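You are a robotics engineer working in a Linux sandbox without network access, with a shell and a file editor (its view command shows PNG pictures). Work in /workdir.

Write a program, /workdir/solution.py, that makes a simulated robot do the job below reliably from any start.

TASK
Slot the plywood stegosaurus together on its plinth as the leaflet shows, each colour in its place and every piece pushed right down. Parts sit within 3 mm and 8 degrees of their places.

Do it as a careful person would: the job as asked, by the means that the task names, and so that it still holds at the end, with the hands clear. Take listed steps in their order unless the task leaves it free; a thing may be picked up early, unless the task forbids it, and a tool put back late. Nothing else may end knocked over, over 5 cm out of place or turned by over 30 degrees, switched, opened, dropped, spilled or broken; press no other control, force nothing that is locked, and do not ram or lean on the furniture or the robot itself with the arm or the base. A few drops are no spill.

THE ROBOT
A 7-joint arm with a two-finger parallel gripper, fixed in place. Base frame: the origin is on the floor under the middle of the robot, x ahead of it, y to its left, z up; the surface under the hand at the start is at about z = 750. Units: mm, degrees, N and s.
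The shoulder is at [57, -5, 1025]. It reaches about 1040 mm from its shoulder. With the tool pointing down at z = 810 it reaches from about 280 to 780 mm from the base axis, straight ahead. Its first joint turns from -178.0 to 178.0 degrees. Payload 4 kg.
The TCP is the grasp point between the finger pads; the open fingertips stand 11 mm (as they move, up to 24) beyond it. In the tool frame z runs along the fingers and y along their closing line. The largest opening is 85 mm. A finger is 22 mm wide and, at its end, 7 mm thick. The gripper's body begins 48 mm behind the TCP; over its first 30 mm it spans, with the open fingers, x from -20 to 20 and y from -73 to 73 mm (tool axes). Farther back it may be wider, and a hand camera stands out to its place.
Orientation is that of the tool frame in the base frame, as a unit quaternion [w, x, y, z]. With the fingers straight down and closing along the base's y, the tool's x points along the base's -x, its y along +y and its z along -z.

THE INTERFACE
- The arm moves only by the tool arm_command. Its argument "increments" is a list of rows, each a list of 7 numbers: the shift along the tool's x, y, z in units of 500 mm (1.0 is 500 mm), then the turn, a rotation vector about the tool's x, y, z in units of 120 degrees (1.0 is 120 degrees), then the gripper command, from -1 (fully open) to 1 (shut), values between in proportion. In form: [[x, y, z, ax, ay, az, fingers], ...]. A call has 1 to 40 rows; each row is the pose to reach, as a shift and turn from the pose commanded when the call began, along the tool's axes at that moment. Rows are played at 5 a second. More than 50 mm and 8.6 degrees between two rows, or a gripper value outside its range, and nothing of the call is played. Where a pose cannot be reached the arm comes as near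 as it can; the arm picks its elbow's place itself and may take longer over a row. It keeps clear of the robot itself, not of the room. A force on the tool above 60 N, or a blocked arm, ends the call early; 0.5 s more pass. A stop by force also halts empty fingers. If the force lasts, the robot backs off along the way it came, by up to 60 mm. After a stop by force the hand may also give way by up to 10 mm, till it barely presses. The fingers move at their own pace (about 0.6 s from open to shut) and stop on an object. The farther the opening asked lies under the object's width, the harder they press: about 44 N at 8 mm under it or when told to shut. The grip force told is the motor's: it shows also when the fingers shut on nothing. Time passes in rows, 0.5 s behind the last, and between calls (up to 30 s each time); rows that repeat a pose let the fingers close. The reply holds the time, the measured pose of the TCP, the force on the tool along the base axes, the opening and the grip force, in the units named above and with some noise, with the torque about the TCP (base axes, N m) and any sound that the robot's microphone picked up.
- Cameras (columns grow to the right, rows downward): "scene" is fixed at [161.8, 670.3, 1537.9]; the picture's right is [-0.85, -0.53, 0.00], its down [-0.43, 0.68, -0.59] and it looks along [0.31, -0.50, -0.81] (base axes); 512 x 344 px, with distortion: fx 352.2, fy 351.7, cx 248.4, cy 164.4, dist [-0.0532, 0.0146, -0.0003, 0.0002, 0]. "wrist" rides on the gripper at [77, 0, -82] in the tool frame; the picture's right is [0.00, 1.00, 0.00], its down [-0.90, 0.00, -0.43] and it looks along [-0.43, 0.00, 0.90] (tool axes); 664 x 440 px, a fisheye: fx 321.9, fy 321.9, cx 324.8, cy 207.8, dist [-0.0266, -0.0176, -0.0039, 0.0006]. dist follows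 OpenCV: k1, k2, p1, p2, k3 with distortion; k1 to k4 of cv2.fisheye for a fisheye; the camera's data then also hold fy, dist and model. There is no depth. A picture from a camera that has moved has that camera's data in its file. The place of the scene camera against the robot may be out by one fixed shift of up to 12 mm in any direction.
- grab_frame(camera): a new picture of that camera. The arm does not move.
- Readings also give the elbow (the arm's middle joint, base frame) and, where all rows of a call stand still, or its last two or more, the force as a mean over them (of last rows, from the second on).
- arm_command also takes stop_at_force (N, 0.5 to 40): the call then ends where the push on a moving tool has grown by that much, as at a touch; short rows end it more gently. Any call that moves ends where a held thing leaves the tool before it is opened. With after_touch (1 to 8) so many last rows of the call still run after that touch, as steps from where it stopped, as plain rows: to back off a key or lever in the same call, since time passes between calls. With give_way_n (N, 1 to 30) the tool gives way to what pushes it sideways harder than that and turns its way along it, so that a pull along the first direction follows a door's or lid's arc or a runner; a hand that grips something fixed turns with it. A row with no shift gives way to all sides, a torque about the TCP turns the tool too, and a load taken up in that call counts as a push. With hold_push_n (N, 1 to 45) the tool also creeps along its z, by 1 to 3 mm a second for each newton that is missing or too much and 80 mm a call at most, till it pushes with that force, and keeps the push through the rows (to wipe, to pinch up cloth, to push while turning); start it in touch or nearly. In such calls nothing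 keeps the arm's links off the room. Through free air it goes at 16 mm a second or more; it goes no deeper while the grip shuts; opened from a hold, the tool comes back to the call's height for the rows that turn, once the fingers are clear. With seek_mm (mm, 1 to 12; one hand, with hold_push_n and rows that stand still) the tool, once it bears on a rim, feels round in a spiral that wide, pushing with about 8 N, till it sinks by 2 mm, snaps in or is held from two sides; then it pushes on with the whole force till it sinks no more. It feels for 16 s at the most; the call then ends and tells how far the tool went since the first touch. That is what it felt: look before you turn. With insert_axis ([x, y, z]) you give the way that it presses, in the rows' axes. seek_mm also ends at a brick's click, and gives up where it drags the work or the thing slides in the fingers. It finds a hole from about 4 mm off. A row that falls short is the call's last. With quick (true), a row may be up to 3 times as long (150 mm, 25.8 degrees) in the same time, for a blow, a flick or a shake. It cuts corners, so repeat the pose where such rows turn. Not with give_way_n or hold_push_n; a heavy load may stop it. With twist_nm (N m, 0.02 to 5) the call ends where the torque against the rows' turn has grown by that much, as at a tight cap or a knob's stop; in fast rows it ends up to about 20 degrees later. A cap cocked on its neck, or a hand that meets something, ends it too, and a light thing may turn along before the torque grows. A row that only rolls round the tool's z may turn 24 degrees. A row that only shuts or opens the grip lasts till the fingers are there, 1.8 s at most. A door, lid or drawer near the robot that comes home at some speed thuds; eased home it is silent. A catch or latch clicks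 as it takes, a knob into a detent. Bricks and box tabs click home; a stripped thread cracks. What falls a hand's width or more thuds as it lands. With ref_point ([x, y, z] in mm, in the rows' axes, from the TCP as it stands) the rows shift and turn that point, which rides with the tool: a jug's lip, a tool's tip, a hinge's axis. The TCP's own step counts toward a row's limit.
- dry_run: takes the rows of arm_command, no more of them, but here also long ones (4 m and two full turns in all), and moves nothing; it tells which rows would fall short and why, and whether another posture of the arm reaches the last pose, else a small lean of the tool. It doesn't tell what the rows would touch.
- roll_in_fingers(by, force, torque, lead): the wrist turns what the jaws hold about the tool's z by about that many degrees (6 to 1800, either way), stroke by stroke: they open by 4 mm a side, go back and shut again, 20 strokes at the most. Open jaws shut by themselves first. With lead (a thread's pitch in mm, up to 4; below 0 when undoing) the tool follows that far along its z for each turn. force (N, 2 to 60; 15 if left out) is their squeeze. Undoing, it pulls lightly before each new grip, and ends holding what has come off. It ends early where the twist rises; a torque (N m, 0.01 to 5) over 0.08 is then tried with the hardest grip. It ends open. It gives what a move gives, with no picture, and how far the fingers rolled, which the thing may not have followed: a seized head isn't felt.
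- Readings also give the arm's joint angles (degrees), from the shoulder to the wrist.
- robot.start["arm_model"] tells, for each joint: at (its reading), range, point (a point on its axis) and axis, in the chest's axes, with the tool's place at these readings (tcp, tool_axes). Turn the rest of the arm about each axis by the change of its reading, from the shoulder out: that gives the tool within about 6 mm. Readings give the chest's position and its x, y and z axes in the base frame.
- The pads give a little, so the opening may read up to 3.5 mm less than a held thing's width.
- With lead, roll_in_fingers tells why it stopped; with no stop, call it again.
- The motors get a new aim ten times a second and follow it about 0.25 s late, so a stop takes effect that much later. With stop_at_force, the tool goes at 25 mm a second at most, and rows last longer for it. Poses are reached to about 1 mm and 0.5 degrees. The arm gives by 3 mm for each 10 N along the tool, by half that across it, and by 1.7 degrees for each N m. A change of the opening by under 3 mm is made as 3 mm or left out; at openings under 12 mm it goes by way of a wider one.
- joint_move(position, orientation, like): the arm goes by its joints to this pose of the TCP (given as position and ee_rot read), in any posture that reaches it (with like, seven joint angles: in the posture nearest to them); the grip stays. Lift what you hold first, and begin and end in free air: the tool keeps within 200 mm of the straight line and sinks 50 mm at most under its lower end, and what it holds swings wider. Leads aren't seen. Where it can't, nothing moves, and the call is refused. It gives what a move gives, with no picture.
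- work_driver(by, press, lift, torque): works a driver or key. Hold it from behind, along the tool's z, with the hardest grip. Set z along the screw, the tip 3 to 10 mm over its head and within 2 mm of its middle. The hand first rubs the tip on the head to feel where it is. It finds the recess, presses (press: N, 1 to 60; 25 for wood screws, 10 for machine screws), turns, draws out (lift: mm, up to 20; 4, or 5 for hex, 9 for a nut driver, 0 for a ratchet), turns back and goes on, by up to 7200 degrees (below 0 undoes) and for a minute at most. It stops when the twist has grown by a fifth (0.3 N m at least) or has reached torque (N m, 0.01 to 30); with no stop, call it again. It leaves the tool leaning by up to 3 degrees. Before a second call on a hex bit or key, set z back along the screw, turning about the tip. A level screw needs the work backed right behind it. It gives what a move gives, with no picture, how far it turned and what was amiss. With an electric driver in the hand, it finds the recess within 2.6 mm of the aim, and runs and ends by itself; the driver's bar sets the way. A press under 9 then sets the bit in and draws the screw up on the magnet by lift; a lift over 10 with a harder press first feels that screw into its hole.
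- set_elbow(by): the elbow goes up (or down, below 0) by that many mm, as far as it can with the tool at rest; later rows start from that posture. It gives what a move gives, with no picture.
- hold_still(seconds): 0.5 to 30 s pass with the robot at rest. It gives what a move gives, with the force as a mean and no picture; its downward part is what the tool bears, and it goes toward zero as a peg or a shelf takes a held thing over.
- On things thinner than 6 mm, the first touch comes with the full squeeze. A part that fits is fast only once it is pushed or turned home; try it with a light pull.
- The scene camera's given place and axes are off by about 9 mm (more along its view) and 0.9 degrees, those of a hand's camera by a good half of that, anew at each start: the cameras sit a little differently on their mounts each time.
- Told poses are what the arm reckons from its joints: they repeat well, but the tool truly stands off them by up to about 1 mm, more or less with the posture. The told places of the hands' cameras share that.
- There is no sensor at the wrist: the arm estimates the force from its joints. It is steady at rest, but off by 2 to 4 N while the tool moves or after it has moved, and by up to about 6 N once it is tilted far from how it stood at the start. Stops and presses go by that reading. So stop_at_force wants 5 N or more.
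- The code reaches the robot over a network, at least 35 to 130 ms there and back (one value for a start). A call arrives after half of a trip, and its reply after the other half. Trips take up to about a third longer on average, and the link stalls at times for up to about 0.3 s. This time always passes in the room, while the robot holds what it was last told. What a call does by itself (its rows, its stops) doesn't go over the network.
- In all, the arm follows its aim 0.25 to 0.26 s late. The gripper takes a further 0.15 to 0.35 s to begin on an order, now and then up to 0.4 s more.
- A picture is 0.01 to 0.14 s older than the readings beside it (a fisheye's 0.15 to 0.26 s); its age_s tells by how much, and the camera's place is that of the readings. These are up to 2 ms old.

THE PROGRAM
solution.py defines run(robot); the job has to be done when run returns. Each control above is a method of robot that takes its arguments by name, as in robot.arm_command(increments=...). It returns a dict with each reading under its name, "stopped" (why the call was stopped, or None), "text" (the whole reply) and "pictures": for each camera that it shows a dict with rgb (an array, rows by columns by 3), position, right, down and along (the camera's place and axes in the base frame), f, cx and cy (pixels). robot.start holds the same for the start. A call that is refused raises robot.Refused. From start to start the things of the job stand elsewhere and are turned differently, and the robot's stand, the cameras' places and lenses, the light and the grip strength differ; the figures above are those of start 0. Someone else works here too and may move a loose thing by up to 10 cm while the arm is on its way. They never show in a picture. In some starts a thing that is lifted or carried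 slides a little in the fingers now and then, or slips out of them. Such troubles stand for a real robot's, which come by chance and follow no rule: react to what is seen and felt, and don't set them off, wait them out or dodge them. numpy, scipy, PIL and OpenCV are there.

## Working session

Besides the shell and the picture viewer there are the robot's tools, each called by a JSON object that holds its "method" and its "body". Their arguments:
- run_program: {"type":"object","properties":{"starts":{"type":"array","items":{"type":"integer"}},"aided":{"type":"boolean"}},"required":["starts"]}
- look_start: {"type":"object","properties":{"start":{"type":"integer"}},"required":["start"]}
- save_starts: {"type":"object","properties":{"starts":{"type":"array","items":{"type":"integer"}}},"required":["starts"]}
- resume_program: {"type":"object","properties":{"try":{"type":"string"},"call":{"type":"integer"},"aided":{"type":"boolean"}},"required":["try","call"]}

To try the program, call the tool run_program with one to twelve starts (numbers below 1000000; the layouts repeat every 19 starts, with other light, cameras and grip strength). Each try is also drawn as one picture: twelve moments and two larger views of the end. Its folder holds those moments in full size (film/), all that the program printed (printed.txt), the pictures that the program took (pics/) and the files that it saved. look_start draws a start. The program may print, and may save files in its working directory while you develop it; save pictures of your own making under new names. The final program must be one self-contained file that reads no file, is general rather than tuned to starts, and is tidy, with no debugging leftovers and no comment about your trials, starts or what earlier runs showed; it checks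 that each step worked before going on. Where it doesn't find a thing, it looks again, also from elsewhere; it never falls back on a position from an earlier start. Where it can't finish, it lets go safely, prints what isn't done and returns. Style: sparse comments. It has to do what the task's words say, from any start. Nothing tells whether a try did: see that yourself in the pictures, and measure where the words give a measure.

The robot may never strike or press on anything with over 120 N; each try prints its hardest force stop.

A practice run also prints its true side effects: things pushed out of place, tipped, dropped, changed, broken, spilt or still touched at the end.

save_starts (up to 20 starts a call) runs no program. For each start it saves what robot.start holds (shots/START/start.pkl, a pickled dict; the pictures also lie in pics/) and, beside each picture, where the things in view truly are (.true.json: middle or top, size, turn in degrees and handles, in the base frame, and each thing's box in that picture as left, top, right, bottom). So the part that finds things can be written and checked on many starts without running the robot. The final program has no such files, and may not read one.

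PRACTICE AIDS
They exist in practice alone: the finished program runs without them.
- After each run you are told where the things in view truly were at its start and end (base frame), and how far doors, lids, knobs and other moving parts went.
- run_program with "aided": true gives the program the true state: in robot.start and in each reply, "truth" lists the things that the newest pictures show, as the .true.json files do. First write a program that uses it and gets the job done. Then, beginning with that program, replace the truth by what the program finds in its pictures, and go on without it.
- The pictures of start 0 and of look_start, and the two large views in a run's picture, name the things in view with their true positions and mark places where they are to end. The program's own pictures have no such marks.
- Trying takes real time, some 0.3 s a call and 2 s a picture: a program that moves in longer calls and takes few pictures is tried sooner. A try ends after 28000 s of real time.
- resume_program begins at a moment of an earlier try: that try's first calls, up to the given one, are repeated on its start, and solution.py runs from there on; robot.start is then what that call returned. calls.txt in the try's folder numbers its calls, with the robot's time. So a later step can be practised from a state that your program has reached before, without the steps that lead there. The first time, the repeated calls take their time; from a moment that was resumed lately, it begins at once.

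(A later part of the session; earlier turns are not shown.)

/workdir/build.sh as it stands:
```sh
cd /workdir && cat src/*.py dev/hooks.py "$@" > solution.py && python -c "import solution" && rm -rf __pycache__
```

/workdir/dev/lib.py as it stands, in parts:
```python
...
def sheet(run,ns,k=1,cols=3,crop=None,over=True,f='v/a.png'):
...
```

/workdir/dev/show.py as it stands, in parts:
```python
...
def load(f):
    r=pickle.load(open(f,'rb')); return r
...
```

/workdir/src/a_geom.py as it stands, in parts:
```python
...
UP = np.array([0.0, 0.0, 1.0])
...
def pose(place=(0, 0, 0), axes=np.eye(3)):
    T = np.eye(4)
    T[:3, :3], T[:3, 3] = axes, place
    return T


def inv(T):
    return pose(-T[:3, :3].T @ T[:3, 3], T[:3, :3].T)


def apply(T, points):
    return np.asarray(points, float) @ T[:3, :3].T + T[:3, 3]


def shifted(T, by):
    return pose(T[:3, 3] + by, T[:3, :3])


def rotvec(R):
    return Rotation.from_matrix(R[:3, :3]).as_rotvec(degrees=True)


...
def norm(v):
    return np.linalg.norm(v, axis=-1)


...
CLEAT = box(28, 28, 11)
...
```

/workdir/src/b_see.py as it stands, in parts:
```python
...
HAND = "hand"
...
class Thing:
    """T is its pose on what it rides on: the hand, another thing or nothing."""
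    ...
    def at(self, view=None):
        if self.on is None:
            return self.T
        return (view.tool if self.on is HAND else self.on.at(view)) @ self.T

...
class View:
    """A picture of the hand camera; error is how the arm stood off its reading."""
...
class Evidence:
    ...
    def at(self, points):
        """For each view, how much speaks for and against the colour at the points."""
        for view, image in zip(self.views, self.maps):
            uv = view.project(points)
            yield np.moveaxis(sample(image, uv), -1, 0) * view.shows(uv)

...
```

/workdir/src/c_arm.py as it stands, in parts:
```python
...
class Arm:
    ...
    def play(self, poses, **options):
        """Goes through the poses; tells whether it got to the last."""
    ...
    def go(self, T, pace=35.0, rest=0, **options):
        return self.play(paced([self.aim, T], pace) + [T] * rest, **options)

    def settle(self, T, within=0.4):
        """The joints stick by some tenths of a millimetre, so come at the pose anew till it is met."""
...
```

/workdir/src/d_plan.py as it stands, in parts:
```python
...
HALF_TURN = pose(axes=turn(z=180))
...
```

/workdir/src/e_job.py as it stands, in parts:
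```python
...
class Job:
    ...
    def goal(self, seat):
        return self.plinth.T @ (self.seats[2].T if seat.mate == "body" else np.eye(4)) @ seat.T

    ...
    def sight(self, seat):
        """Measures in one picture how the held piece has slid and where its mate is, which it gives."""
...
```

```bash
cd /workdir && cat dev/lib.py dev/t_hold.py && grep -n -A40 "SEAT head" runs/014_start126/log.txt | grep -v trial | head -60 | cut -c1-170
```

```text
import pickle, numpy as np, cv2, glob, json, time, re
np.set_printoptions(suppress=True,linewidth=200,precision=2)
for f in sorted(glob.glob('/workdir/src/*.py')): exec(compile(open(f).read(),f,'exec'))
from dev.show import grid, up, load
QUIET=[False]
def log(*a):
    if not QUIET[0]: print(*a)
def note(*a): pass
def keep(*a): pass
def overlay(v,things,others=None,k=2,crop=None,hand=False):
    others=things if others is None else others
    im=up(np.ascontiguousarray(v.picture['rgb'][...,::-1]),k)
    if hand:
        for c in cv2.findContours(v.hand,cv2.RETR_LIST,cv2.CHAIN_APPROX_NONE)[0]: cv2.polylines(im,[(c*k).astype(np.int32)],True,(0,255,255))
    for t in things:
        if t.T is None: continue
        e=visible_edges(v,t,others)
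        for u,o in zip(e[1],e[3]): cv2.circle(im,tuple(int(round(x*4)) for x in (u+.5)*k-.5),3,(255,255,255) if o else (0,0,0),-1,cv2.LINE_AA,2)
    if crop: im=im[int(crop[1]*k):int(crop[3]*k),int(crop[0]*k):int(crop[2]*k)]
    return im
LAY=[('plinth',PLINTH,'wood',0,0,90),('leg1',LEG,'teal',-40,190,0),('leg2',LEG,'teal',-40,245,0),('body',BODY,'green',105,10,90),('yellow',SMALL_RIB,'yellow',-40,-245,0),('orange',BIG_RIB,'orange',60,-190,0),('red',BIG_RIB,'red',-40,-300,0),('purple',SMALL_RIB,'purple',-40,-190,0),('pink1',SMALL_PLATE,'pink',-40,300,0),('blue1',BIG_PLATE,'blue',60,215,90),('blue2',BIG_PLATE,'blue',60,-265,90),('pink2',SMALL_PLATE,'pink',60,295,90),('tail',TAIL,'white',-45,-135,0)]
def world(px,py):
    return [Thing(n,s,c,pose((px+x,py+y,759),turn(z=a))) for n,s,c,x,y,a in LAY]
PL={0:(520,245),1:(620,195),2:(620,195),3:(520,245),4:(570,245),5:(570,245),6:(570,295),7:(570,295),8:(570,245),9:(570,245),10:(570,245),11:(620,145),12:(570,345),13:(570,145),14:(570,145),15:(620,245),16:(620,145),17:(620,195),18:(570,145)}
def V(run,n,mount=None):
    d=glob.glob(f'/workdir/runs/{run:03d}_*')[0] if isinstance(run,int) else f'/workdir/runs/{run}'
    r=load(f'{d}/view{n}.pkl')
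    cam=mount
    if cam is None:
        cam=Camera(); cam.mount=r['mount'].copy(); cam.tint=r.get('tint')
    v=View(r['pictures']['wrist'],cam,r['tool'],r['opening']); v.r=r
    return v
def bgr(v): return np.ascontiguousarray(v.picture['rgb'][...,::-1])
def TH(v):
    out=[]
    for n,s,c,T,h in v.r.get('things',[]):
        t=Thing(n,globals()[s],c,T)
        if h: t.on=HAND; t.T=inv(v.tool)@T
        out.append(t)
    return out
def sheet(run,ns,k=1,cols=3,crop=None,over=True,f='v/a.png'):
    ims=[]
    for n in ns:
        v=V(run,n); th=TH(v) if over else []
        im=overlay(v,[t for t in th if t.colour],th,k=max(k,1),crop=crop).copy()
        if k<1: im=cv2.resize(im,None,fx=k,fy=k,interpolation=cv2.INTER_AREA)
        cv2.putText(im,str(n),(8,24),0,.8,(0,255,255),2); ims.append(im)
    cv2.imwrite('/workdir/'+f,grid(ims,cols))
from dev.lib import *
import sys
run=sys.argv[1]
for n in range(int(sys.argv[2]),int(sys.argv[3])+1):
    v=V(run,n); th=TH(v); h=[t for t in th if t.on is HAND]
    if not h: continue
    h=h[0]; m=apply(h.at(v),h.shape.middle)
    tr=min(v.r['truth'],key=lambda t:norm(np.array(t['centre'])-m))
    c=np.array(tr['centre']); 
    print(n,tr['name'],c,tr['yaw'],tr['tilt'],'believed-true',m-c,'true-tool',c-v.tool[:3,3],'toolx',v.tool[:3,0].round(1))
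612:SEAT head cost 1.9 lean 0
613-    c412 [516.4 338.3 947.7] [ 1.4 -2.2 -1.5] 25.7 643.8 [  1.  -52.8] 
614-    c413 [428.5 415.3 837.2] [ 0.8 -3.   0.3] 25.7 646.3 [-17.1 -20.4] 
615-    c414 [428.7 415.2 837.5] [ 0.8 -3.1  0.3] 25.7 647.5 [-17.1 -20.4] 
616-    view 85 c415 cpu 34.5
618-  pick head [-0.19  0.16  0.08 -0.03 -0.31 -0.28] agree 0.97
619-    c416 [428.8 415.2 837.4] [ 1.2 -2.5 -0.6] 25.7 649.0 [-17.1 -20.2] 
620-    c417 [428.8 415.  786.9] [-0.4 -2.9 -0.4] 25.7 652.1 [-15.9 -21. ] 
621-    c418 [428.8 415.  786.9] [ 0.  -2.8 -0.7] 14.3 653.9 [-15.9 -21. ] 
622-    view 86 c419 cpu 34.5
623-  grip [ 0.59  0.86  0.03 -0.12 -0.05 -0.06]
624-    c420 [429.  414.5 812. ] [ 2.1 -1.9 -1.1] 14.3 655.6 [-16.4 -20.5] 
625-    c421 [428.5 415.2 886.1] [ 1.5 -2.7 -2.2] 14.3 657.8 [-17.5 -19. ] 
626-    c422 [557.4 484.6 893.3] [ 0.8 -2.  -0.8] 14.3 661.8 [   7.4 -115.3] 
627-    c423 [570.3 486.6 892.3] [ 0.5 -2.6 -1.6] 14.3 663.2 [   9.4 -131.7] 
628-    c424 [570.2 486.7 892.4] [ 0.5 -2.7 -1.5] 14.3 664.4 [   9.4 -131.7] 
629-    view 87 c425 cpu 35.2
630-  sight slid 1.0 mate [ 0.08 -0.18  0.21  0.34  0.04  0.14] 0.94
631-    c426 [569.9 486.5 876.7] [ 1.5 -1.4 -0.2] 14.3 666.2 [   9.4 -131.4] 
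632-    c427 [570.1 486.3 877.1] [ 1.3 -2.  -1.4] 14.3 668.0 [   9.4 -131.4] 
633-    view 88 c428 cpu 35.4
634-  sight slid 1.0 mate [ 0.36 -0.05  0.77  0.35  0.01  0.06] 0.95
635-    c429 [570.1 486.3 877.1] [ 1.4 -2.2 -1.2] 14.3 669.7 [   9.4 -131.4] 
636-    c430 [570.5 487.5 877.3] [ 2.2 -2.5 -1.4] 14.3 671.5 [   9.4 -131.5] 
637-    c431 [570.7 487.2 877. ] [ 1.1 -3.1 -1.2] 14.3 673.3 [   9.4 -131.4] 
638-    c432 [570.4 487.5 866.9] [0.7 0.1 1.1] 14.3 675.3 [   9.4 -131.3] 
639-    c433 [570.5 487.4 866.9] [0.9 0.  1.3] 14.3 676.3 [   9.4 -131.3] 
640-    view 89 c434 cpu 35.6
641-  sight slid 0.5 mate [ 0.62 -0.32  0.04  0.01  0.25  0.03] 0.29
642-  left 7.6 tipped (0, 0) [0.9 0.  1.3]
643-    c435 [570.4 487.  877.8] [ 1.8 -1.7 -2. ] 14.3 678.0 [   9.4 -131.4] 
644-    c436 [570.7 488.4 877.6] [ 1.2 -1.8 -0.8] 14.3 679.4 [   9.4 -131.6] 
645-    view 90 c437 cpu 35.8
646-  sight slid 1.5 mate [ 0.14 -0.19  0.51  0.38  0.07  0.01] 0.97
647-    c438 [570.7 488.5 878.6] [ 1.5 -1.4 -1. ] 14.3 681.0 [   9.4 -131.6] 
648-    c439 [570.5 488.6 868.2] [ 0.5 -1.2  0.6] 14.3 683.0 [   9.4 -131.5] 
649-    c440 [570.5 488.6 868. ] [ 0.4 -1.3  0.7] 14.3 684.0 [   9.4 -131.5] 
650-    view 91 c441 cpu 36.0
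651-  sight slid 1.0 mate [ 1.15 -0.11 -0.12  0.15 -0.59  0.04] 0.54
652-  left 9.1 tipped (1.5, 0) [ 0.4 -1.3  0.7]
--
776:SEAT head cost 1.6 lean 0
777-    c525 [309.7 446.1 810.5] [ 1.5 -1.6 -2.8] 24.3 809.0 [ 10.3 -31.2] 
778-    c526 [310.4 446.2 826.3] [ 0.3 -1.7 -2.3] 24.3 810.1 [  9.4 -30. ] 
779-    c527 [402.7 447.8 834.7] [ 0.3 -1.2 -1.9] 24.3 814.1 [ 23.2 -91. ] 
780-    c528 [407.8 451.4 837.6] [-0.5 -1.3 -1.6] 24.3 815.3 [ 24.4 -98. ] 
781-    c529 [407.7 451.5 837.7] [-0.3 -1.5 -1.6] 24.3 816.5 [ 24.4 -97.9] 
782-    view 110 c530 cpu 42.1
784-  pick head [-0.09  0.95  0.01 -0.04 -0.08  0.12] agree 0.97
785-    c531 [406.9 450.9 837.7] [ 1.1 -2.5 -2. ] 24.3 818.0 [ 24.4 -97.9] 
786-    c532 [407.3 450.5 787.6] [ 0.8 -2.2 -0.1] 24.3 821.1 [ 22.6 -96.2] 
787-    c533 [407.3 450.5 787.6] [ 0.9 -2.2 -0.5] 14.3 822.7 [ 22.7 -96.2] 
788-    view 111 c534 cpu 42.2
789-  grip [ 0.47  0.81  0.03 -0.13 -0.18 -0.06]
790-    c535 [407.  450.2 811.5] [ 0.5 -1.7 -1.7] 14.3 824.2 [ 23.3 -96.8] 
791-    c536 [407.3 451.  872. ] [ 1.5 -1.  -0.8] 14.3 826.2 [ 24.6 -98.5] 
792-    c537 [570.3 485.7 892.5] [ 0.9 -1.6 -0.3] 14.3 828.5 [  28.6 -128.7] 
793-    c538 [570.2 485.9 892.7] [ 0.9 -1.7 -0.3] 14.3 829.7 [  28.6 -128.7] 
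794-    view 112 c539 cpu 42.6
795-  sight slid 0.0 mate [-0.37 -0.11  0.59  0.36  0.01  0.11] 0.95
```

```bash
cd /workdir && python - <<'EOF'
from dev.lib import *
sheet('014_start126',[86,88,89,111,113,114],k=2,cols=3,crop=(230,120,440,420))
EOF
```

```text
(no output)
```

View /workdir/v/a.png

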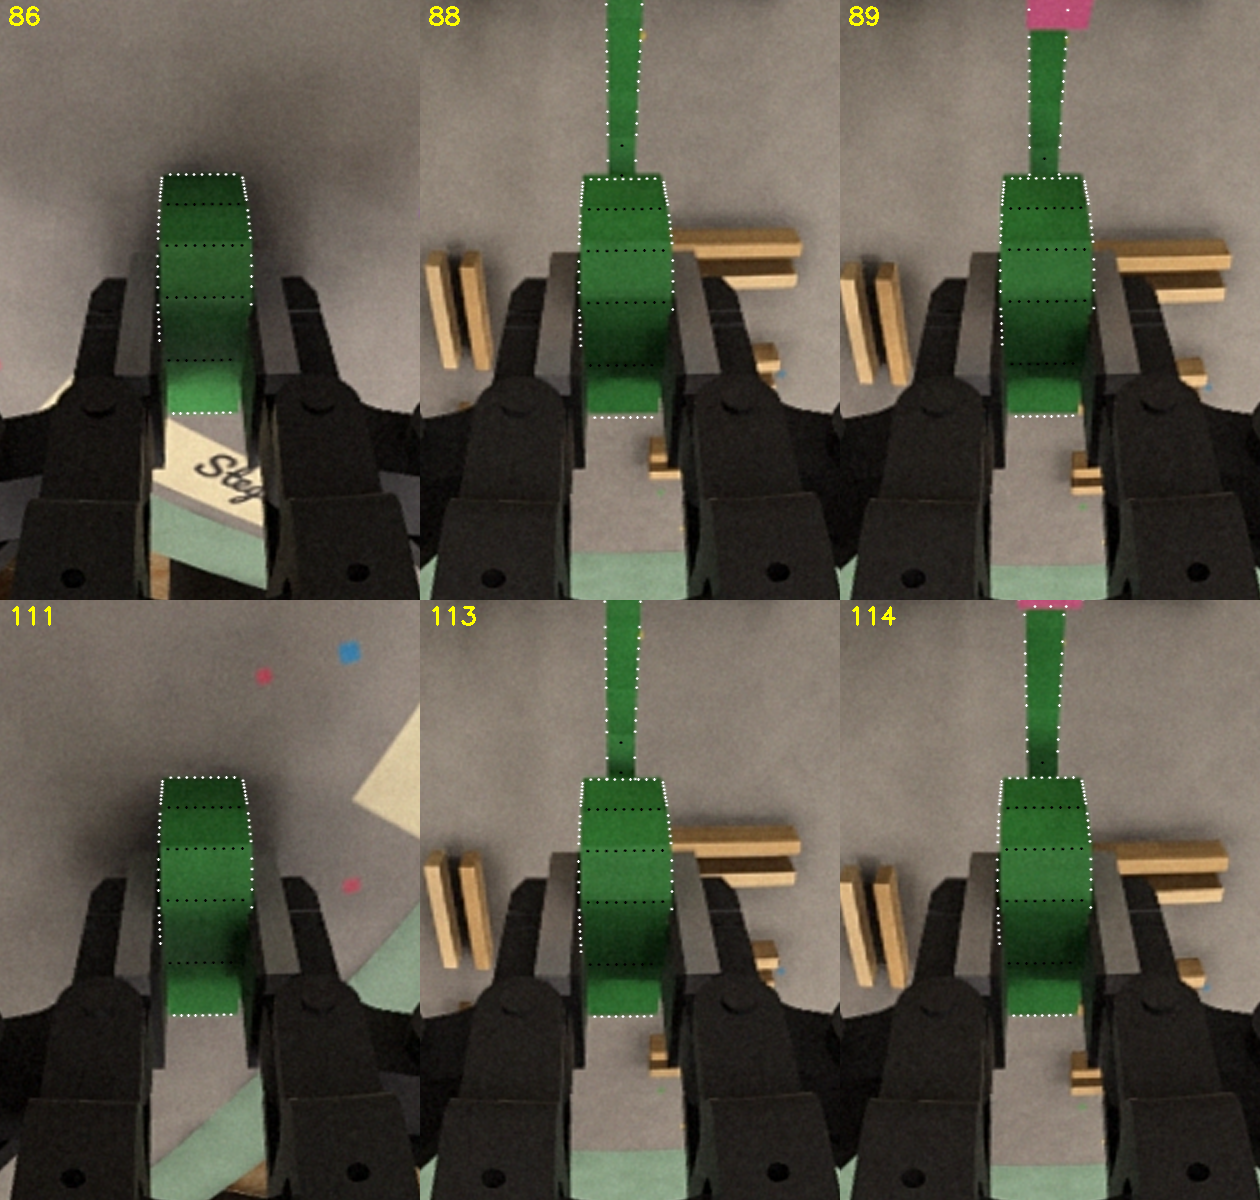

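```bash
cd /workdir && cp solution.py old/sol_014.py && grep -E "view (86|88|111|113) " runs/014_start126/log.txt; grep -E "view (108|110|135|137) " runs/014_start125/log.txt; grep -E "view (115|117) " runs/014_start131/log.txt; sed -n '426,431p' runs/014_start126/calls.txt | cut -c1-150; cat > solution.py <<'EOF'
def run(robot):
    r = robot.grab_frame(camera="wrist")
    print(r["position"], r["ee_rot"], list(robot.start))
    for t in r["truth"]:
        if "head" in t["name"] or "body" in t["name"]:
            print(t)
EOF
head -12 dev/t_plan.py
```

```text
    view 86 c419 cpu 34.5
    view 88 c428 cpu 35.4
    view 111 c534 cpu 42.2
    view 113 c543 cpu 42.8
    view 108 c533 cpu 54.1
    view 110 c542 cpu 54.9
    view 135 c650 cpu 62.2
    view 137 c659 cpu 62.8
    view 115 c559 cpu 51.6
    view 117 c565 cpu 51.9
426 666.2 s arm_command
427 668.0 s arm_command
428 668.1 s grab_frame
429 669.7 s arm_command
430 671.5 s arm_command
431 673.3 s arm_command
from dev.lib import *
import sys
st=load(glob.glob('/workdir/shots/0/start.pkl')[0])
class R: start=st; Refused=Exception
def show(*a): pass
import dev.lib as L; L.show=show
def mk(px,py,done=0):
    job=Job(R); w=world(px,py); job.plinth.T=w[0].T
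    order=[1,2,3,4,5,6,7,8,9,10,11,12]
    for p,i in zip(job.pieces,order):
        p.T=w[i].T; job.fixtures.append(Thing('stand',LONG_STAND if p is job.body else STAND,None,p.T))
    job.head.T=pose((px-135,py+290,759),turn(z=30))
```

{"method": "resume_program", "body": {"try": "014_start126", "call": 428, "aided": true}}

```text
start 126: the program crashed; ended at 668 s after 1 calls; force stops 0; side effects: dino head is still touched; picture: runs/015_start126/film.png
truly, at the start (base frame, mm): leg piece middle [530.0, 535.0, 795.0], turned 0.0 degrees; leg piece middle [530.0, 590.0, 795.0], turned 0.0 degrees; dinosaur body middle [675.0, 342.0, 785.0], turned -90.0 degrees; rib piece middle [530.0, 100.0, 787.0], turned 0.0 degrees; rib piece middle [630.0, 155.0, 791.0], turned 0.0 degrees; rib piece middle [530.0, 45.0, 791.0], turned 0.0 degrees; rib piece middle [530.0, 155.0, 787.0], turned 0.0 degrees; back plate middle [530.0, 645.0, 780.0], turned 0.0 degrees; back plate middle [630.0, 560.0, 785.0], turned -90.0 degrees; back plate middle [630.0, 80.0, 785.0], turned -90.0 degrees; back plate middle [630.0, 640.0, 780.0], turned -90.0 degrees; dinosaur head middle [426.0, 414.0, 772.0], turned 39.0 degrees; tail piece middle [525.0, 210.0, 786.0], turned 0.0 degrees
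truly, at the end (base frame, mm): leg piece middle [570.0, 305.0, 801.0], turned 0.0 degrees; leg piece middle [570.0, 385.0, 801.0], turned 0.0 degrees; dinosaur body middle [571.0, 332.0, 835.0], turned -90.0 degrees; rib piece middle [571.0, 405.0, 855.0], turned 0.0 degrees; rib piece middle [571.0, 365.0, 859.0], turned 0.0 degrees; rib piece middle [571.0, 325.0, 859.0], turned 0.0 degrees; rib piece middle [571.0, 285.0, 855.0], turned 0.0 degrees; back plate middle [571.0, 285.0, 884.0], turned 90.0 degrees; back plate middle [571.0, 365.0, 897.0], turned -90.0 degrees; back plate middle [571.0, 325.0, 897.0], turned -90.0 degrees; back plate middle [571.0, 404.0, 884.0], turned -90.0 degrees; dinosaur head middle [570.0, 489.0, 862.0], turned -90.0 degrees; tail piece middle [571.0, 214.0, 850.0], turned 0.0 degrees; dinosaur plinth middle [570.0, 345.0, 768.0], turned -90.0 degrees; dinosaur board middle [530.0, 345.0, 760.0], turned -90.0 degrees; dinosaur leaflet middle [877.0, 341.0, 883.0], turned -88.0 degrees
Traceback (most recent call last):
  File "solution.py", line 3, in run
    print(r["position"], r["ee_rot"], list(robot.start))
          ~^^^^^^^^^^^^
KeyError: 'position'
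```

```bash
cd /workdir && cat > solution.py <<'EOF'
def run(robot):
    r = robot.grab_frame(camera="wrist")
    print(list(robot.start))
    for t in r["truth"]:
        if "head" in t["name"] or "body" in t["name"]:
            print(t)
EOF
```

```text
(no output)
```

{"method": "resume_program", "body": {"try": "014_start126", "call": 428, "aided": true}}

```text
start 126: the program ran to its end; ended at 668 s after 1 calls; force stops 0; side effects: dino head is still touched; picture: runs/016_start126/film.png
truly, at the start (base frame, mm): leg piece middle [530.0, 535.0, 795.0], turned 0.0 degrees; leg piece middle [530.0, 590.0, 795.0], turned 0.0 degrees; dinosaur body middle [675.0, 342.0, 785.0], turned -90.0 degrees; rib piece middle [530.0, 100.0, 787.0], turned 0.0 degrees; rib piece middle [630.0, 155.0, 791.0], turned 0.0 degrees; rib piece middle [530.0, 45.0, 791.0], turned 0.0 degrees; rib piece middle [530.0, 155.0, 787.0], turned 0.0 degrees; back plate middle [530.0, 645.0, 780.0], turned 0.0 degrees; back plate middle [630.0, 560.0, 785.0], turned -90.0 degrees; back plate middle [630.0, 80.0, 785.0], turned -90.0 degrees; back plate middle [630.0, 640.0, 780.0], turned -90.0 degrees; dinosaur head middle [426.0, 414.0, 772.0], turned 39.0 degrees; tail piece middle [525.0, 210.0, 786.0], turned 0.0 degrees
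truly, at the end (base frame, mm): leg piece middle [570.0, 305.0, 801.0], turned 0.0 degrees; leg piece middle [570.0, 385.0, 801.0], turned 0.0 degrees; dinosaur body middle [571.0, 332.0, 835.0], turned -90.0 degrees; rib piece middle [571.0, 405.0, 855.0], turned 0.0 degrees; rib piece middle [571.0, 365.0, 859.0], turned 0.0 degrees; rib piece middle [571.0, 325.0, 859.0], turned 0.0 degrees; rib piece middle [571.0, 285.0, 855.0], turned 0.0 degrees; back plate middle [571.0, 285.0, 884.0], turned 90.0 degrees; back plate middle [571.0, 365.0, 897.0], turned -90.0 degrees; back plate middle [571.0, 325.0, 897.0], turned -90.0 degrees; back plate middle [571.0, 404.0, 884.0], turned -90.0 degrees; dinosaur head middle [570.0, 489.0, 862.0], turned -90.0 degrees; tail piece middle [571.0, 214.0, 850.0], turned 0.0 degrees; dinosaur plinth middle [570.0, 345.0, 768.0], turned -90.0 degrees; dinosaur board middle [530.0, 345.0, 760.0], turned -90.0 degrees; dinosaur leaflet middle [877.0, 341.0, 883.0], turned -88.0 degrees
['stopped', 'text', 'time_s', 'position', 'ee_rot', 'contact_force', 'torque', 'opening', 'finger_force', 'joint angles', 'elbow', 'chest position', 'chest axes', 'taken', 'truth', 'pictures', 'arm_model']
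{'name': 'dinosaur body', 'centre': [571.0, 332.0, 835.0], 'size': [310.0, 6.0, 52.0], 'yaw': -90.0, 'tilt': 0, 'foot_top_z': [809.0, 861.0]}
{'name': 'dinosaur head', 'centre': [570.0, 489.0, 862.0], 'size': [53.0, 15.0, 26.0], 'yaw': -90.0, 'tilt': 1, 'foot_top_z': [849.0, 875.0]}
```

```bash
cd /workdir && cat > dev/x_resume.py <<'EOF'


def _view(job, run, n):
    r = pickle.load(open(f"/workdir/runs/{run}/view{n}.pkl", "rb"))
    job.arm.camera.mount[:] = r["mount"]; job.arm.camera.tint = r["tint"]
    return View(r["pictures"]["wrist"], job.arm.camera, r["tool"], r["opening"]), r
def restore(robot, run, n, done, holding=True):
    """The job as it stood at view n (the first view of a grip), with so many seats done."""
    job = Job(robot)
    v, r = _view(job, run, n)
    job.fixtures = [Thing(a, globals()[s], c, T) for a, s, c, T, h in r["things"] if not c]
    job.plinth.T = r["things"][0][3]
    job.board = job.plinth.T @ pose((0, 40, 0))
    job.cleats = [Thing("cleat", CLEAT, None, job.plinth.T @ pose((x, y, 0))) for x in (-80, 80) for y in (-37, 37)]
    for p in job.pieces:
        for a, s, c, T, h in r["things"]:
            if a == p.name:
                p.T = T
                if h:
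                    p.on, p.T, job.held = HAND, inv(v.tool) @ T, p
                    job.first_view, job.first_grip, job.width, job.arm.fingers = v, p.T, 2 * p.shape.half, 1.0
    for seat in job.seats[:done]:
        p = min((p for p in job.pieces if p is not job.held), key=lambda p: norm(p.at()[:3, 3] - job.goal(seat)[:3, 3]))
        seat.piece = p
        p.on, p.T = (None, job.goal(seat)) if p is job.body else (job.mate(seat), seat.T)
    return job
EOF
cat > dev/x_head.py <<'EOF'


RUN, N, DONE = "014_start126", 86, 12
def run(robot):
    job = restore(robot, RUN, N, DONE); arm, piece, seat = job.arm, job.held, job.seats[DONE]
    flip = min((np.eye(4), HALF_TURN), key=lambda F: norm(rotvec(inv(arm.tool) @ job.goal(seat) @ F @ inv(piece.T))))
    def above(mate, height, nudge=(0, 0)):
        return shifted(mate @ seat.T @ pose((*nudge, 0)) @ flip @ inv(piece.T), UP * height)
    arm.settle(above(job.body.T, seat.travel + 4))
    for mode in (0, 1):
        for nudge in [(0, 0), (-1, 0), (-2, 0), (-3, 0), (1, 0), (2, 0), (-1, 1), (-1, -1), (-1, 2), (-1, -2)]:
            mate, share = job.sight(seat)
            arm.settle(above(mate, seat.travel + 4, nudge))
            out = []
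            top = seat.catch + 1
            for height in (seat.catch - 7, 1):
                if mode == 0:
                    arm.go(above(mate, height, nudge), pace=3, rest=4)
                else:
                    n = 28
                    ways = [above(mate, top + (height - top) * min(i / (n - 8), 1), np.add(nudge, min(1, (n - i) / 5) * np.array([1.5 * np.sin(i * 0.8), 1.0 * np.sin(i * 1.15)]))) for i in range(1, n + 1)]
                    arm.play(ways + ways[-1:] * 3)
                top = height
                after, still = job.sight(seat)
                d = apply(inv(mate) @ after, seat.T[:3, 3]) - seat.T[:3, 3]
                out.append("%.2f [%.1f %.1f %.1f]" % (still, *d))
                if still < 0.6 * share:
                    break
            print(mode, nudge, "%.2f" % share, out, (arm.tool[:3, 3] - arm.aim[:3, 3]).round(1))
            arm.go(shifted(arm.aim, UP * (seat.travel + 4 - height)), pace=3, rest=3)
EOF
sh build.sh dev/x_resume.py dev/x_head.py
```

```text
(no output)
```

{"method": "resume_program", "body": {"try": "014_start126", "call": 428, "aided": true}}

```text
start 126: the program ran to its end; ended at 935 s after 143 calls; force stops 0; side effects: dino head is still touched; picture: runs/017_start126/film.png
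truly, at the start (base frame, mm): leg piece middle [530.0, 535.0, 795.0], turned 0.0 degrees; leg piece middle [530.0, 590.0, 795.0], turned 0.0 degrees; dinosaur body middle [675.0, 342.0, 785.0], turned -90.0 degrees; rib piece middle [530.0, 100.0, 787.0], turned 0.0 degrees; rib piece middle [630.0, 155.0, 791.0], turned 0.0 degrees; rib piece middle [530.0, 45.0, 791.0], turned 0.0 degrees; rib piece middle [530.0, 155.0, 787.0], turned 0.0 degrees; back plate middle [530.0, 645.0, 780.0], turned 0.0 degrees; back plate middle [630.0, 560.0, 785.0], turned -90.0 degrees; back plate middle [630.0, 80.0, 785.0], turned -90.0 degrees; back plate middle [630.0, 640.0, 780.0], turned -90.0 degrees; dinosaur head middle [426.0, 414.0, 772.0], turned 39.0 degrees; tail piece middle [525.0, 210.0, 786.0], turned 0.0 degrees
truly, at the end (base frame, mm): leg piece middle [570.0, 304.0, 801.0], turned 0.0 degrees; leg piece middle [569.0, 384.0, 801.0], turned 0.0 degrees; dinosaur body middle [570.0, 331.0, 835.0], turned -89.0 degrees; rib piece middle [570.0, 404.0, 855.0], turned 1.0 degrees; rib piece middle [570.0, 364.0, 859.0], turned 1.0 degrees; rib piece middle [570.0, 324.0, 859.0], turned 1.0 degrees; rib piece middle [571.0, 284.0, 855.0], turned 1.0 degrees; back plate middle [571.0, 285.0, 884.0], turned 91.0 degrees; back plate middle [570.0, 365.0, 897.0], turned -89.0 degrees; back plate middle [570.0, 325.0, 897.0], turned -89.0 degrees; back plate middle [570.0, 404.0, 884.0], turned -89.0 degrees; dinosaur head middle [571.0, 488.0, 862.0], turned -90.0 degrees; tail piece middle [572.0, 213.0, 850.0], turned 1.0 degrees; dinosaur plinth middle [570.0, 344.0, 768.0], turned -90.0 degrees; dinosaur board middle [530.0, 345.0, 760.0], turned -90.0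 degrees; dinosaur leaflet middle [877.0, 341.0, 883.0], turned -88.0 degrees
0 (0, 0) 0.97 ['0.97 [-0.4 0.0 0.1]', '0.95 [-0.3 -0.2 0.1]'] [ 0.3  0.5 -0.4]
0 (-1, 0) 0.97 ['0.84 [0.7 -0.8 -0.9]', '0.12 [-0.7 0.1 -1.1]'] [-0.4  1.5  0.8]
0 (-2, 0) 0.97 ['0.77 [0.9 -0.3 -0.9]', '0.12 [-0.6 0.4 -1.0]'] [-0.8  1.9  1.6]
0 (-3, 0) 0.94 ['0.09 [-0.1 0.4 -0.1]'] [-0.1  0.4 -0.4]
0 (1, 0) 0.95 ['0.96 [0.1 0.1 -0.1]', '0.97 [-0.1 0.2 -0.3]'] [ 0.  -0.1  0.3]
0 (2, 0) 0.98 ['0.95 [0.4 0.2 0.3]', '0.97 [0.9 0.5 -0.0]'] [-0.7 -0.  -0.3]
0 (-1, 1) 0.97 ['0.15 [1.1 -0.0 0.4]'] [0.2 0.3 0.1]
0 (-1, -1) 0.97 ['0.28 [0.0 -0.0 -0.9]'] [0.2 0.4 0.2]
0 (-1, 2) 0.94 ['0.22 [0.0 0.4 -1.0]'] [ 0.2  0.4 -0.1]
0 (-1, -2) 0.96 ['0.27 [0.5 -0.3 -1.0]'] [0.3 0.4 0.5]
1 (0, 0) 0.93 ['0.96 [-0.9 0.3 0.2]', '0.97 [-0.4 0.3 -0.0]'] [-0.2  0.1  0.1]
1 (-1, 0) 0.97 ['0.97 [-1.4 -0.3 0.2]', '0.97 [-1.1 0.1 0.1]'] [-0.1  0.6  0.2]
1 (-2, 0) 0.96 ['0.23 [-0.6 1.0 -0.4]'] [0.3 0.9 0.3]
1 (-3, 0) 0.93 ['0.49 [-0.8 0.6 -2.9]'] [0.3 0.  0.2]
1 (1, 0) 0.91 ['0.95 [0.4 0.0 -0.3]', '0.96 [0.8 0.0 -0.2]'] [ 0.4  1.1 -0.3]
1 (2, 0) 0.96 ['0.97 [0.5 0.0 -0.2]', '0.96 [0.5 0.3 -0.2]'] [-0.6 -0.1 -0.1]
1 (-1, 1) 0.97 ['0.10 [0.5 -0.3 -1.1]'] [0.2 0.3 0.4]
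1 (-1, -1) 0.95 ['0.97 [-1.5 -0.6 0.6]', '0.95 [-1.8 -0.2 0.7]'] [-0.7 -0.2  0.3]
1 (-1, 2) 0.96 ['0.09 [0.1 1.0 -0.4]'] [-0.5 -0.1  0. ]
1 (-1, -2) 0.95 ['0.12 [0.9 -0.0 -1.2]'] [-0.1  0.6  0.4]
```

```bash
cd /workdir && grep -v trial runs/017_start126/log.txt | head -75 | cut -c1-110 | grep -v "  view"; sed -n 653,700p runs/014_start126/log.txt | grep -v "  view" | cut -c1-110
```

```text
    c0 [570.1 486.2 877. ] [ 1.3 -1.8 -1.5] 14.3 668.1 [   9.4 -131.4] ['taken']
    c1 [570.3 486.6 876.9] [ 1.1 -2.2 -1.9] 14.3 669.5 [   9.2 -131.7] 
  sight slid 1.0 mate [ 0.34 -0.03  0.7   0.38 -0.03  0.04] 0.97
    c3 [570.2 487.  877.3] [ 1.2 -2.  -0.9] 14.3 671.3 [   9.1 -131.7] 
    c4 [570.6 487.1 865.9] [ 1.4 -2.9  0. ] 14.3 673.7 [   9.1 -131.5] 
  sight slid 1.0 mate [ 0.01 -0.16  0.66  0.34 -0.08  0.1 ] 0.97
    c6 [570.8 487.3 860. ] [ 0.8 -1.   0.1] 14.3 675.8 [   9.1 -131.4] 
  sight slid 1.5 mate [-0.02 -0.14  0.92  0.33  0.03  0.01] 0.95
    c8 [570.4 487.4 876.7] [ 1.6 -2.  -1.8] 14.3 678.7 [   9.1 -131.7] 
  sight slid 1.0 mate [-0.12 -0.1   0.62  0.34  0.05  0.05] 0.97
    c10 [570.2 485.8 876.6] [ 1.2 -2.  -2.4] 14.3 680.4 [   9.1 -131.5] 
    c11 [570.3 485.7 876.7] [ 0.6 -1.9 -1.7] 14.3 682.2 [   9.1 -131.5] 
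    c12 [570.9 485.7 866.4] [ 0.3 -0.5  2.2] 14.3 684.6 [   9.  -131.3] 
  sight slid 1.0 mate [ 0.39 -0.14  1.1   0.41  0.66 -0.29] 0.84
    c14 [570.1 486.9 860.9] [1.4 0.9 3.4] 14.3 686.7 [   9.  -131.2] 
  sight slid 1.0 mate [-0.92 -0.65  0.09  0.13  0.3   0.29] 0.12
    c16 [570.1 485.3 876.7] [ 0.  -1.8 -2.3] 14.3 689.6 [   9.1 -131.5] 
  sight slid 0.5 mate [-0.02  0.1   0.75  0.37 -0.02 -0.13] 0.97
    c18 [570.7 484.8 877.5] [ 0.7 -2.7 -2.4] 14.3 691.3 [   9.1 -131.4] 
    c19 [570.7 485.4 866.3] [ 1.1 -0.2  0.3] 14.3 693.7 [   9.1 -131.2] 
  sight slid 1.0 mate [ 0.79  0.09  0.34  0.41  0.17 -0.25] 0.77
    c21 [569.9 486.4 862. ] [0.1 0.5 1.1] 14.3 695.8 [   9.  -131.1] 
  sight slid 1.0 mate [-0.65 -1.12  0.05 -0.17  0.1   0.5 ] 0.12
    c23 [571.5 484.6 876.6] [ 0.6 -1.5 -1.3] 14.3 698.6 [   9.1 -131.4] 
  sight slid 0.5 mate [ 0.14 -0.11  0.86  0.19  0.02 -0.33] 0.94
    c25 [571.  483.7 877.1] [ 0.3 -2.5 -0.8] 14.3 700.3 [   9.2 -131.8] 
    c26 [571.2 484.  866. ] [ 0.4 -1.5  0.3] 14.3 702.7 [   9.1 -131.6] 
  sight slid 1.0 mate [ 0.1  -0.61  0.15  0.16 -0.24  0.06] 0.09
    c28 [571.5 484.1 876.9] [ 0.8 -0.6 -1.2] 14.3 705.2 [   9.2 -131.8] 
  sight slid 0.5 mate [ 0.17  0.15  0.63  0.28  0.02 -0.31] 0.95
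    c30 [571.3 488.  876.7] [ 0.3 -2.6 -0.5] 14.3 706.9 [   9.2 -132.2] 
    c31 [571.3 488.  876.7] [ 0.2 -1.3 -0.5] 14.3 708.7 [   9.2 -132.2] 
    c32 [571.3 487.5 866.1] [ 1.5 -3.8  0.2] 14.3 711.1 [   9.2 -132. ] 
  sight slid 1.0 mate [ 0.24  0.29  0.49  0.31  0.03 -0.31] 0.96
    c34 [571.1 487.6 860.5] [ 0.6 -2.1  0.1] 14.3 713.6 [   9.2 -131.9] 
  sight slid 0.5 mate [ 0.04  0.35  0.65  0.34  0.14 -0.32] 0.97
    c36 [571.4 487.9 876.8] [ 0.7 -2.4 -2.4] 14.3 716.5 [   9.2 -132.2] 
  sight slid 1.0 mate [ 0.14  0.23  0.64  0.33  0.1  -0.32] 0.98
    c38 [571.4 488.  876.9] [ 0.8 -2.5 -2.2] 14.3 718.2 [   9.2 -132.2] 
    c39 [570.5 489.2 877. ] [ 1.6 -2.5 -1.1] 14.3 720.0 [   9.2 -132.4] 
    c40 [571.8 488.9 876.8] [ 1.  -2.1 -1.5] 14.3 721.8 [   9.2 -132.4] 
    c41 [571.1 488.6 877.3] [ 2.1 -2.2 -1.6] 14.3 723.6 [   9.2 -132.3] 
    c42 [570.9 488.  865.5] [ 1.5 -1.7 -0.1] 14.3 726.0 [   9.2 -132.1] 
  sight slid 0.5 mate [ 0.53  0.25  0.85  0.37  0.04 -0.25] 0.95
    c44 [570.4 488.7 859.7] [ 1.6 -2.2 -0.8] 14.3 728.1 [   9.2 -132. ] 
  sight slid 1.5 mate [ 1.05 -0.02  0.61  0.36  0.09 -0.01] 0.97
    c46 [571.  488.7 876.2] [ 1.4 -1.1 -1.9] 14.3 731.0 [   9.2 -132.3] 
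  sight slid 1.0 mate [-0.5  -0.    0.47  0.33  0.02 -0.19] 0.97
    c48 [569.3 484.7 876.6] [ 0.5 -1.3 -2.4] 14.3 732.7 [   9.2 -131.9] 
    c49 [570.1 485.1 876.5] [ 1.  -2.3 -1.2] 14.3 734.5 [   9.2 -131.9] 
    c50 [570.2 485.3 866.1] [ 0.7 -0.5  0.5] 14.3 736.9 [   9.2 -131.8] 
  sight slid 1.0 mate [ 0.68 -0.48  0.09  0.08 -0.31 -0.03] 0.15
    c52 [569.9 484.7 877.3] [ 1.9 -1.9 -2.9] 14.3 739.4 [   9.2 -131.9] 
  sight slid 1.0 mate [ 0.11  0.05  0.65  0.4   0.03 -0.19] 0.97
    c54 [571.2 485.7 877. ] [ 1.1 -0.6 -1.6] 14.3 741.1 [   9.2 -132. ] 
    c442 [570.3 488.  877.3] [ 0.8 -2.8 -0.4] 14.3 685.9 [   9.3 -131.9] 
    c443 [570.8 485.  876.9] [ 0.8 -2.3 -1.3] 14.3 687.3 [   9.3 -131.5] 
  sight slid 1.0 mate [ 0.49 -0.15  0.75  0.33  0.02  0.16] 0.96
    c445 [570.8 485.  877. ] [ 0.6 -2.4 -1.2] 14.3 689.0 [   9.3 -131.5] 
    c446 [570.  485.9 877.1] [ 1.3 -1.9 -0.6] 14.3 690.8 [   9.3 -131.6] 
    c447 [570.6 485.3 877.8] [ 0.3 -1.2 -1.3] 14.3 692.6 [   9.3 -131.6] 
    c448 [570.6 485.7 867.2] [ 1.7 -1.2  1.4] 14.3 694.6 [   9.2 -131.4] 
    c449 [570.7 485.6 867.2] [ 1.7 -1.2  1.3] 14.3 695.6 [   9.2 -131.4] 
  sight slid 1.0 mate [-1.95  0.03  1.43  0.41  1.3   0.07] 0.94
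    c451 [569.5 487.6 862.2] [1.  0.4 1.7] 14.3 697.2 [   9.2 -131.3] 
    c452 [569.4 487.6 862.1] [0.9 0.3 1.7] 14.3 698.2 [   9.2 -131.3] 
  sight slid 1.0 mate [ 0.18 -0.15 -0.07  0.52  0.12  0.53] 0.32
  left 2.8 tipped (-1.5, 0) [0.9 0.3 1.7]
    c454 [570.8 485.3 877.4] [ 1.  -1.8 -0.8] 14.3 700.3 [   9.3 -131.6] 
    c455 [570.  489.4 877.1] [ 1.2 -3.8 -0.7] 14.3 701.7 [   9.3 -132. ] 
    c456 [570.5 490.2 877.5] [ 1.8 -1.3 -0.9] 14.3 703.5 [   9.3 -132.1] 
  sight slid 1.5 mate [ 0.29  0.14  0.53  0.36  0.04 -0.18] 0.96
    c458 [570.5 490.  878.4] [ 2.2 -0.9 -0.2] 14.3 705.1 [   9.3 -132.1] 
    c459 [570.6 490.1 868.1] [ 1.5 -1.3  0.4] 14.3 707.1 [   9.3 -131.9] 
    c460 [570.6 490.1 868.1] [ 1.3 -1.5  0.2] 14.3 708.1 [   9.3 -131.9] 
  sight slid 1.0 mate [ 0.43  0.39  0.5   0.52 -0.55 -0.36] 0.56
  left 9.1 tipped (3, 0) [ 1.3 -1.5  0.2]
    c462 [571.3 490.  877.8] [ 0.9 -1.9 -2.2] 14.3 709.8 [   9.3 -132.1] 
    c463 [571.1 483.7 877.1] [ 0.2  0.  -1.9] 14.3 711.2 [   9.3 -131.4] 
  sight slid 0.5 mate [ 0.46  0.36  0.26  0.37 -0.04 -0.3 ] 0.95
    c465 [571.1 483.6 877. ] [ 0.2 -0.1 -2. ] 14.3 712.9 [   9.3 -131.4] 
    c466 [571.  484.2 866.6] [0.6 0.  0.5] 14.3 714.8 [   9.3 -131.3] 
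    c467 [571.1 484.1 866.6] [ 0.5 -0.1  0.4] 14.3 715.8 [   9.3 -131.3] 
  sight slid 1.0 mate [ 0.07 -0.27  0.22 -0.44  0.16 -0.15] 0.23
  left 7.7 tipped (-3, 0) [ 0.5 -0.1  0.4]
    c469 [571.  483.4 878.2] [ 1.5 -2.3 -1.7] 14.3 717.5 [   9.3 -131.4] 
    c470 [569.5 487.1 877.5] [ 0.8 -1.1 -1.7] 14.3 718.9 [   9.3 -131.8] 
  sight slid 1.0 mate [ 0.26  0.28  0.4   0.29  0.08 -0.18] 0.97
    c472 [569.5 487.1 877.5] [ 1.  -1.2 -1.6] 14.3 720.6 [   9.3 -131.8] 
    c473 [569.6 486.9 877. ] [ 1.6 -2.1 -0.6] 14.3 722.4 [   9.3 -131.7] 
    c474 [568.4 486.8 866.2] [ 1.7 -1.  -0.7] 14.3 724.4 [   9.3 -131.6] 
    c475 [568.4 486.9 866.2] [ 1.5 -1.1 -1. ] 14.3 725.4 [   9.3 -131.6] 
  sight slid 1.0 mate [ 0.48 -0.02 -0.2   0.34  0.05  0.19] 0.11
  left 7.4 tipped (0, 1.4) [ 1.5 -1.1 -1. ]
```

```bash
cd /workdir && grep -A22 "REGRASP red rib 7.4" runs/014_start132/log.txt | grep -v trial | cut -c1-220; for s in 126 127 123 118 128 130 132 124 125 115 131 129; do echo -n "$s: "; grep -E "^SEAT|  left" runs/014_start$s/log.txt | awk '/^SEAT/{printf "| %s ", substr($2,1,1) substr($3,1,1)} /left/{printf "*"}'; echo; done; grep -h AUDIT runs/014*/log.txt; grep -h "sits" runs/014*/log.txt | wc -l
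```

```text
REGRASP red rib 7.4 width 6.0 to [ 404.87 -184.9 ] [0. 0. 1.] lean [-27.98  57.28]
    c275 [ 493.5 -103.3  829.6] [-0.2  0.8  1.5] 15.6 450.7 [-10.3 114.2] 
    c276 [ 493.2 -103.8  875. ] [-2.9  0.  -0.8] 15.6 452.0 [ -2.7 111.2] 
    c277 [597.1 -96.1 874.3] [-0.2 -0.7 -0.3] 15.6 455.5 [26.9 20.5] 
    c278 [597.2 -96.3 853.8] [-2.2 -1.   0.8] 15.6 456.5 [26.5 20.5] 
    c279 [597.3 -96.1 854. ] [-2.1 -1.   0.8] 15.6 457.6 [26.5 20.4] 
    view 55 c280 cpu 30.3
  pick red rib [-0.01 -0.29  0.27 -0.04 -0.11 -0.12] agree 0.91
    c281 [597.3 -96.1 854.1] [-0.6 -0.1  0.4] 15.6 459.1 [26.7 20.2] 
    c282 [597.6 -98.2 804. ] [-1.8  0.6 -0.3] 15.6 462.1 [25.9 19.9] 
    c283 [597.6 -98.1 803.9] [-1.5  0.7 -0.4] 6.1 463.7 [25.9 19.9] 
    view 56 c284 cpu 30.4
  grip [-0.18 -0.4   0.    0.18 -0.07 -0.09]
    c285 [598.2 -97.1 828.5] [-2.   1.  -0.3] 6.1 465.3 [27.4 20.5] 
    c286 [597.3 -97.  844.4] [-0.7  1.3 -0.3] 6.1 466.5 [27.4 20.5] 
    c287 [ 474.  -152.2  834.7] [-1.   0.  -0.1] 6.1 470.4 [ 59.4 -69.1] 
    c288 [ 418.7 -177.9  844.4] [0.6 1.  0. ] 6.1 472.8 [  75.8 -106.2] 
    c289 [ 419.7 -177.8  820. ] [-0.8  1.5 10.7] 6.1 473.9 [  74.3 -108. ] 
TROUBLE red rib stopped on the way: out of reach
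    c290 [ 421.  -176.6  818.4] [ 4.3  3.  18.3] 6.1 475.6 [  74.3 -108.1] 
    c291 [ 420.8 -176.6  818. ] [ 4.1  2.8 17.3] 6.1 476.7 [  74.3 -108.1] 
    c292 [ 423.1 -175.6  813.7] [-1.1  1.4  0.2] 6.1 478.1 [  74.  -108.4] ["stopped in row 4: the force on the tool changed by as much as was asked; the commanded pose now lies on the row's line, as far along as the too
126: | fl *| bl *| bc *| yr *| or *| rr *| pr *| fp *| fb *| bb *| bp *| tc **| hc *******| hc *
127: | fl *| bl *| bc *| yr *| or *| rr *| pr *| fp *| fb *| bb *| bp *| tc ***| hc **
123: | fl *| bl ***| bc *| yr *| or *| rr *| pr *| fp *| fb *| bb *| bp *| tc **| hc ******
118: | fl *| bl ****| bc *| yr *| or *| rr **| pr *| fp *| fb *| bb *| bp *| tc *| hc *******
128: | fl *| bl *| bc *| yr *| or *| rr *| pr *| fp *| fb *| bb *| bp *| tc *| hc *
130: | fl *| bl *| bc *| yr *| or *| rr *| pr *| fp *| fb *| bb *| bp *| tc *| hc *
132: | fl *| bl ****| bc *| yr *| or *| rr | rr **| pr *| fp *| fb *| bb *| bp | bp *| tc ***| hc *
124: | fl *| bl *| bc *| yr *| or *| rr *| pr *| fp *| fb *| bb *| bp *| tc *| hc *
125: | fl *| bl *| bc *| yr *| or *| rr *| pr *| fp *| fb *| bb *| bp | bp *| tc *| hc *******| hc *
115: | fl **| bl *| bc *| yr *| or *| rr *| pr *| fp *| fb *| bb *| bp *| tc **| hc *
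131: | fl *| bl *| bc *| yr *| or **| rr *| pr *| fp *| fb *| bb *| bp *| tc *| hc *| hc *******| hc *
129: | fl *| bl *| bc *| yr *| or *| rr *| pr *| fp *| fb *| bb *| bp | bp *| tc *| hc **
325
```

```bash
cd /workdir && cat > solution.py <<'EOF'
def run(robot):
    s = robot.start
    print(s["position"], s["ee_rot"], s["joint angles"], s["elbow"], s["contact_force"], s["torque"])
    robot.grab_frame(camera="scene")
    r = robot.grab_frame(camera="wrist")
    for t in r["truth"]:
        if "rib" in t["name"]:
            print(t)
EOF
```

```text
(no output)
```

{"method": "resume_program", "body": {"try": "014_start132", "call": 289, "aided": true}}

```text
start 132: the program ran to its end; ended at 474 s after 2 calls; force stops 0; side effects: dino rib red is still touched; picture: runs/018_start132/film.png
truly, at the start (base frame, mm): leg piece middle [530.0, 335.0, 795.0], turned 0.0 degrees; leg piece middle [530.0, 390.0, 795.0], turned 0.0 degrees; dinosaur body middle [675.0, 142.0, 785.0], turned -90.0 degrees; rib piece middle [530.0, -100.0, 787.0], turned 0.0 degrees; rib piece middle [630.0, -45.0, 791.0], turned 0.0 degrees; rib piece middle [530.0, -155.0, 791.0], turned 0.0 degrees; rib piece middle [530.0, -45.0, 787.0], turned 0.0 degrees; back plate middle [530.0, 445.0, 780.0], turned 0.0 degrees; back plate middle [630.0, 360.0, 785.0], turned -90.0 degrees; back plate middle [630.0, -120.0, 785.0], turned -90.0 degrees; back plate middle [630.0, 440.0, 780.0], turned -90.0 degrees; dinosaur head middle [447.0, 65.0, 772.0], turned -107.0 degrees; tail piece middle [525.0, 10.0, 786.0], turned 0.0 degrees; dinosaur board middle [530.0, 145.0, 760.0], turned -90.0 degrees; dinosaur plinth middle [570.0, 145.0, 768.0], turned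 -90.0 degrees
truly, at the end (base frame, mm): leg piece middle [570.0, 104.0, 801.0], turned 0.0 degrees; leg piece middle [570.0, 184.0, 801.0], turned 0.0 degrees; dinosaur body middle [570.0, 131.0, 835.0], turned -90.0 degrees; rib piece middle [571.0, 204.0, 855.0], turned 0.0 degrees; rib piece middle [571.0, 164.0, 859.0], turned -1.0 degrees; rib piece middle [382.0, -200.0, 796.0], turned -150.0 degrees; rib piece middle [530.0, -45.0, 787.0], turned 0.0 degrees; back plate middle [530.0, 445.0, 780.0], turned 0.0 degrees; back plate middle [630.0, 360.0, 785.0], turned -90.0 degrees; back plate middle [630.0, -121.0, 785.0], turned -90.0 degrees; back plate middle [630.0, 440.0, 780.0], turned -90.0 degrees; dinosaur head middle [447.0, 65.0, 772.0], turned -107.0 degrees; tail piece middle [525.0, 10.0, 786.0], turned 0.0 degrees; dinosaur board middle [530.0, 145.0, 760.0], turned -90.0 degrees; dinosaur plinth middle [570.0, 144.0, 768.0], turned -90.0 degrees
[419.8, -178.0, 819.9] [-0.468, -0.227, 0.845, -0.125] [26.3, 83.8, 74.3, 75.7, -24.0, 93.2, -108.0] [439.9, 176.0, 1063.9] [-0.8, 1.5, 10.7] [-0.35, 0.34, 0.42]
{'name': 'rib piece', 'centre': [571.0, 204.0, 855.0], 'size': [46.0, 6.0, 56.0], 'yaw': 0.0, 'tilt': 0, 'foot_top_z': [827.0, 883.0]}
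{'name': 'rib piece', 'centre': [571.0, 164.0, 859.0], 'size': [56.0, 6.0, 64.0], 'yaw': -1.0, 'tilt': 0, 'foot_top_z': [827.0, 891.0]}
{'name': 'rib piece', 'centre': [382.0, -200.0, 796.0], 'size': [56.0, 6.0, 64.0], 'yaw': -150.0, 'tilt': 21, 'foot_top_z': [756.0, 836.0]}
{'name': 'rib piece', 'centre': [530.0, -45.0, 787.0], 'size': [46.0, 6.0, 56.0], 'yaw': 0.0, 'tilt': 0, 'foot_top_z': [759.0, 815.0]}
```

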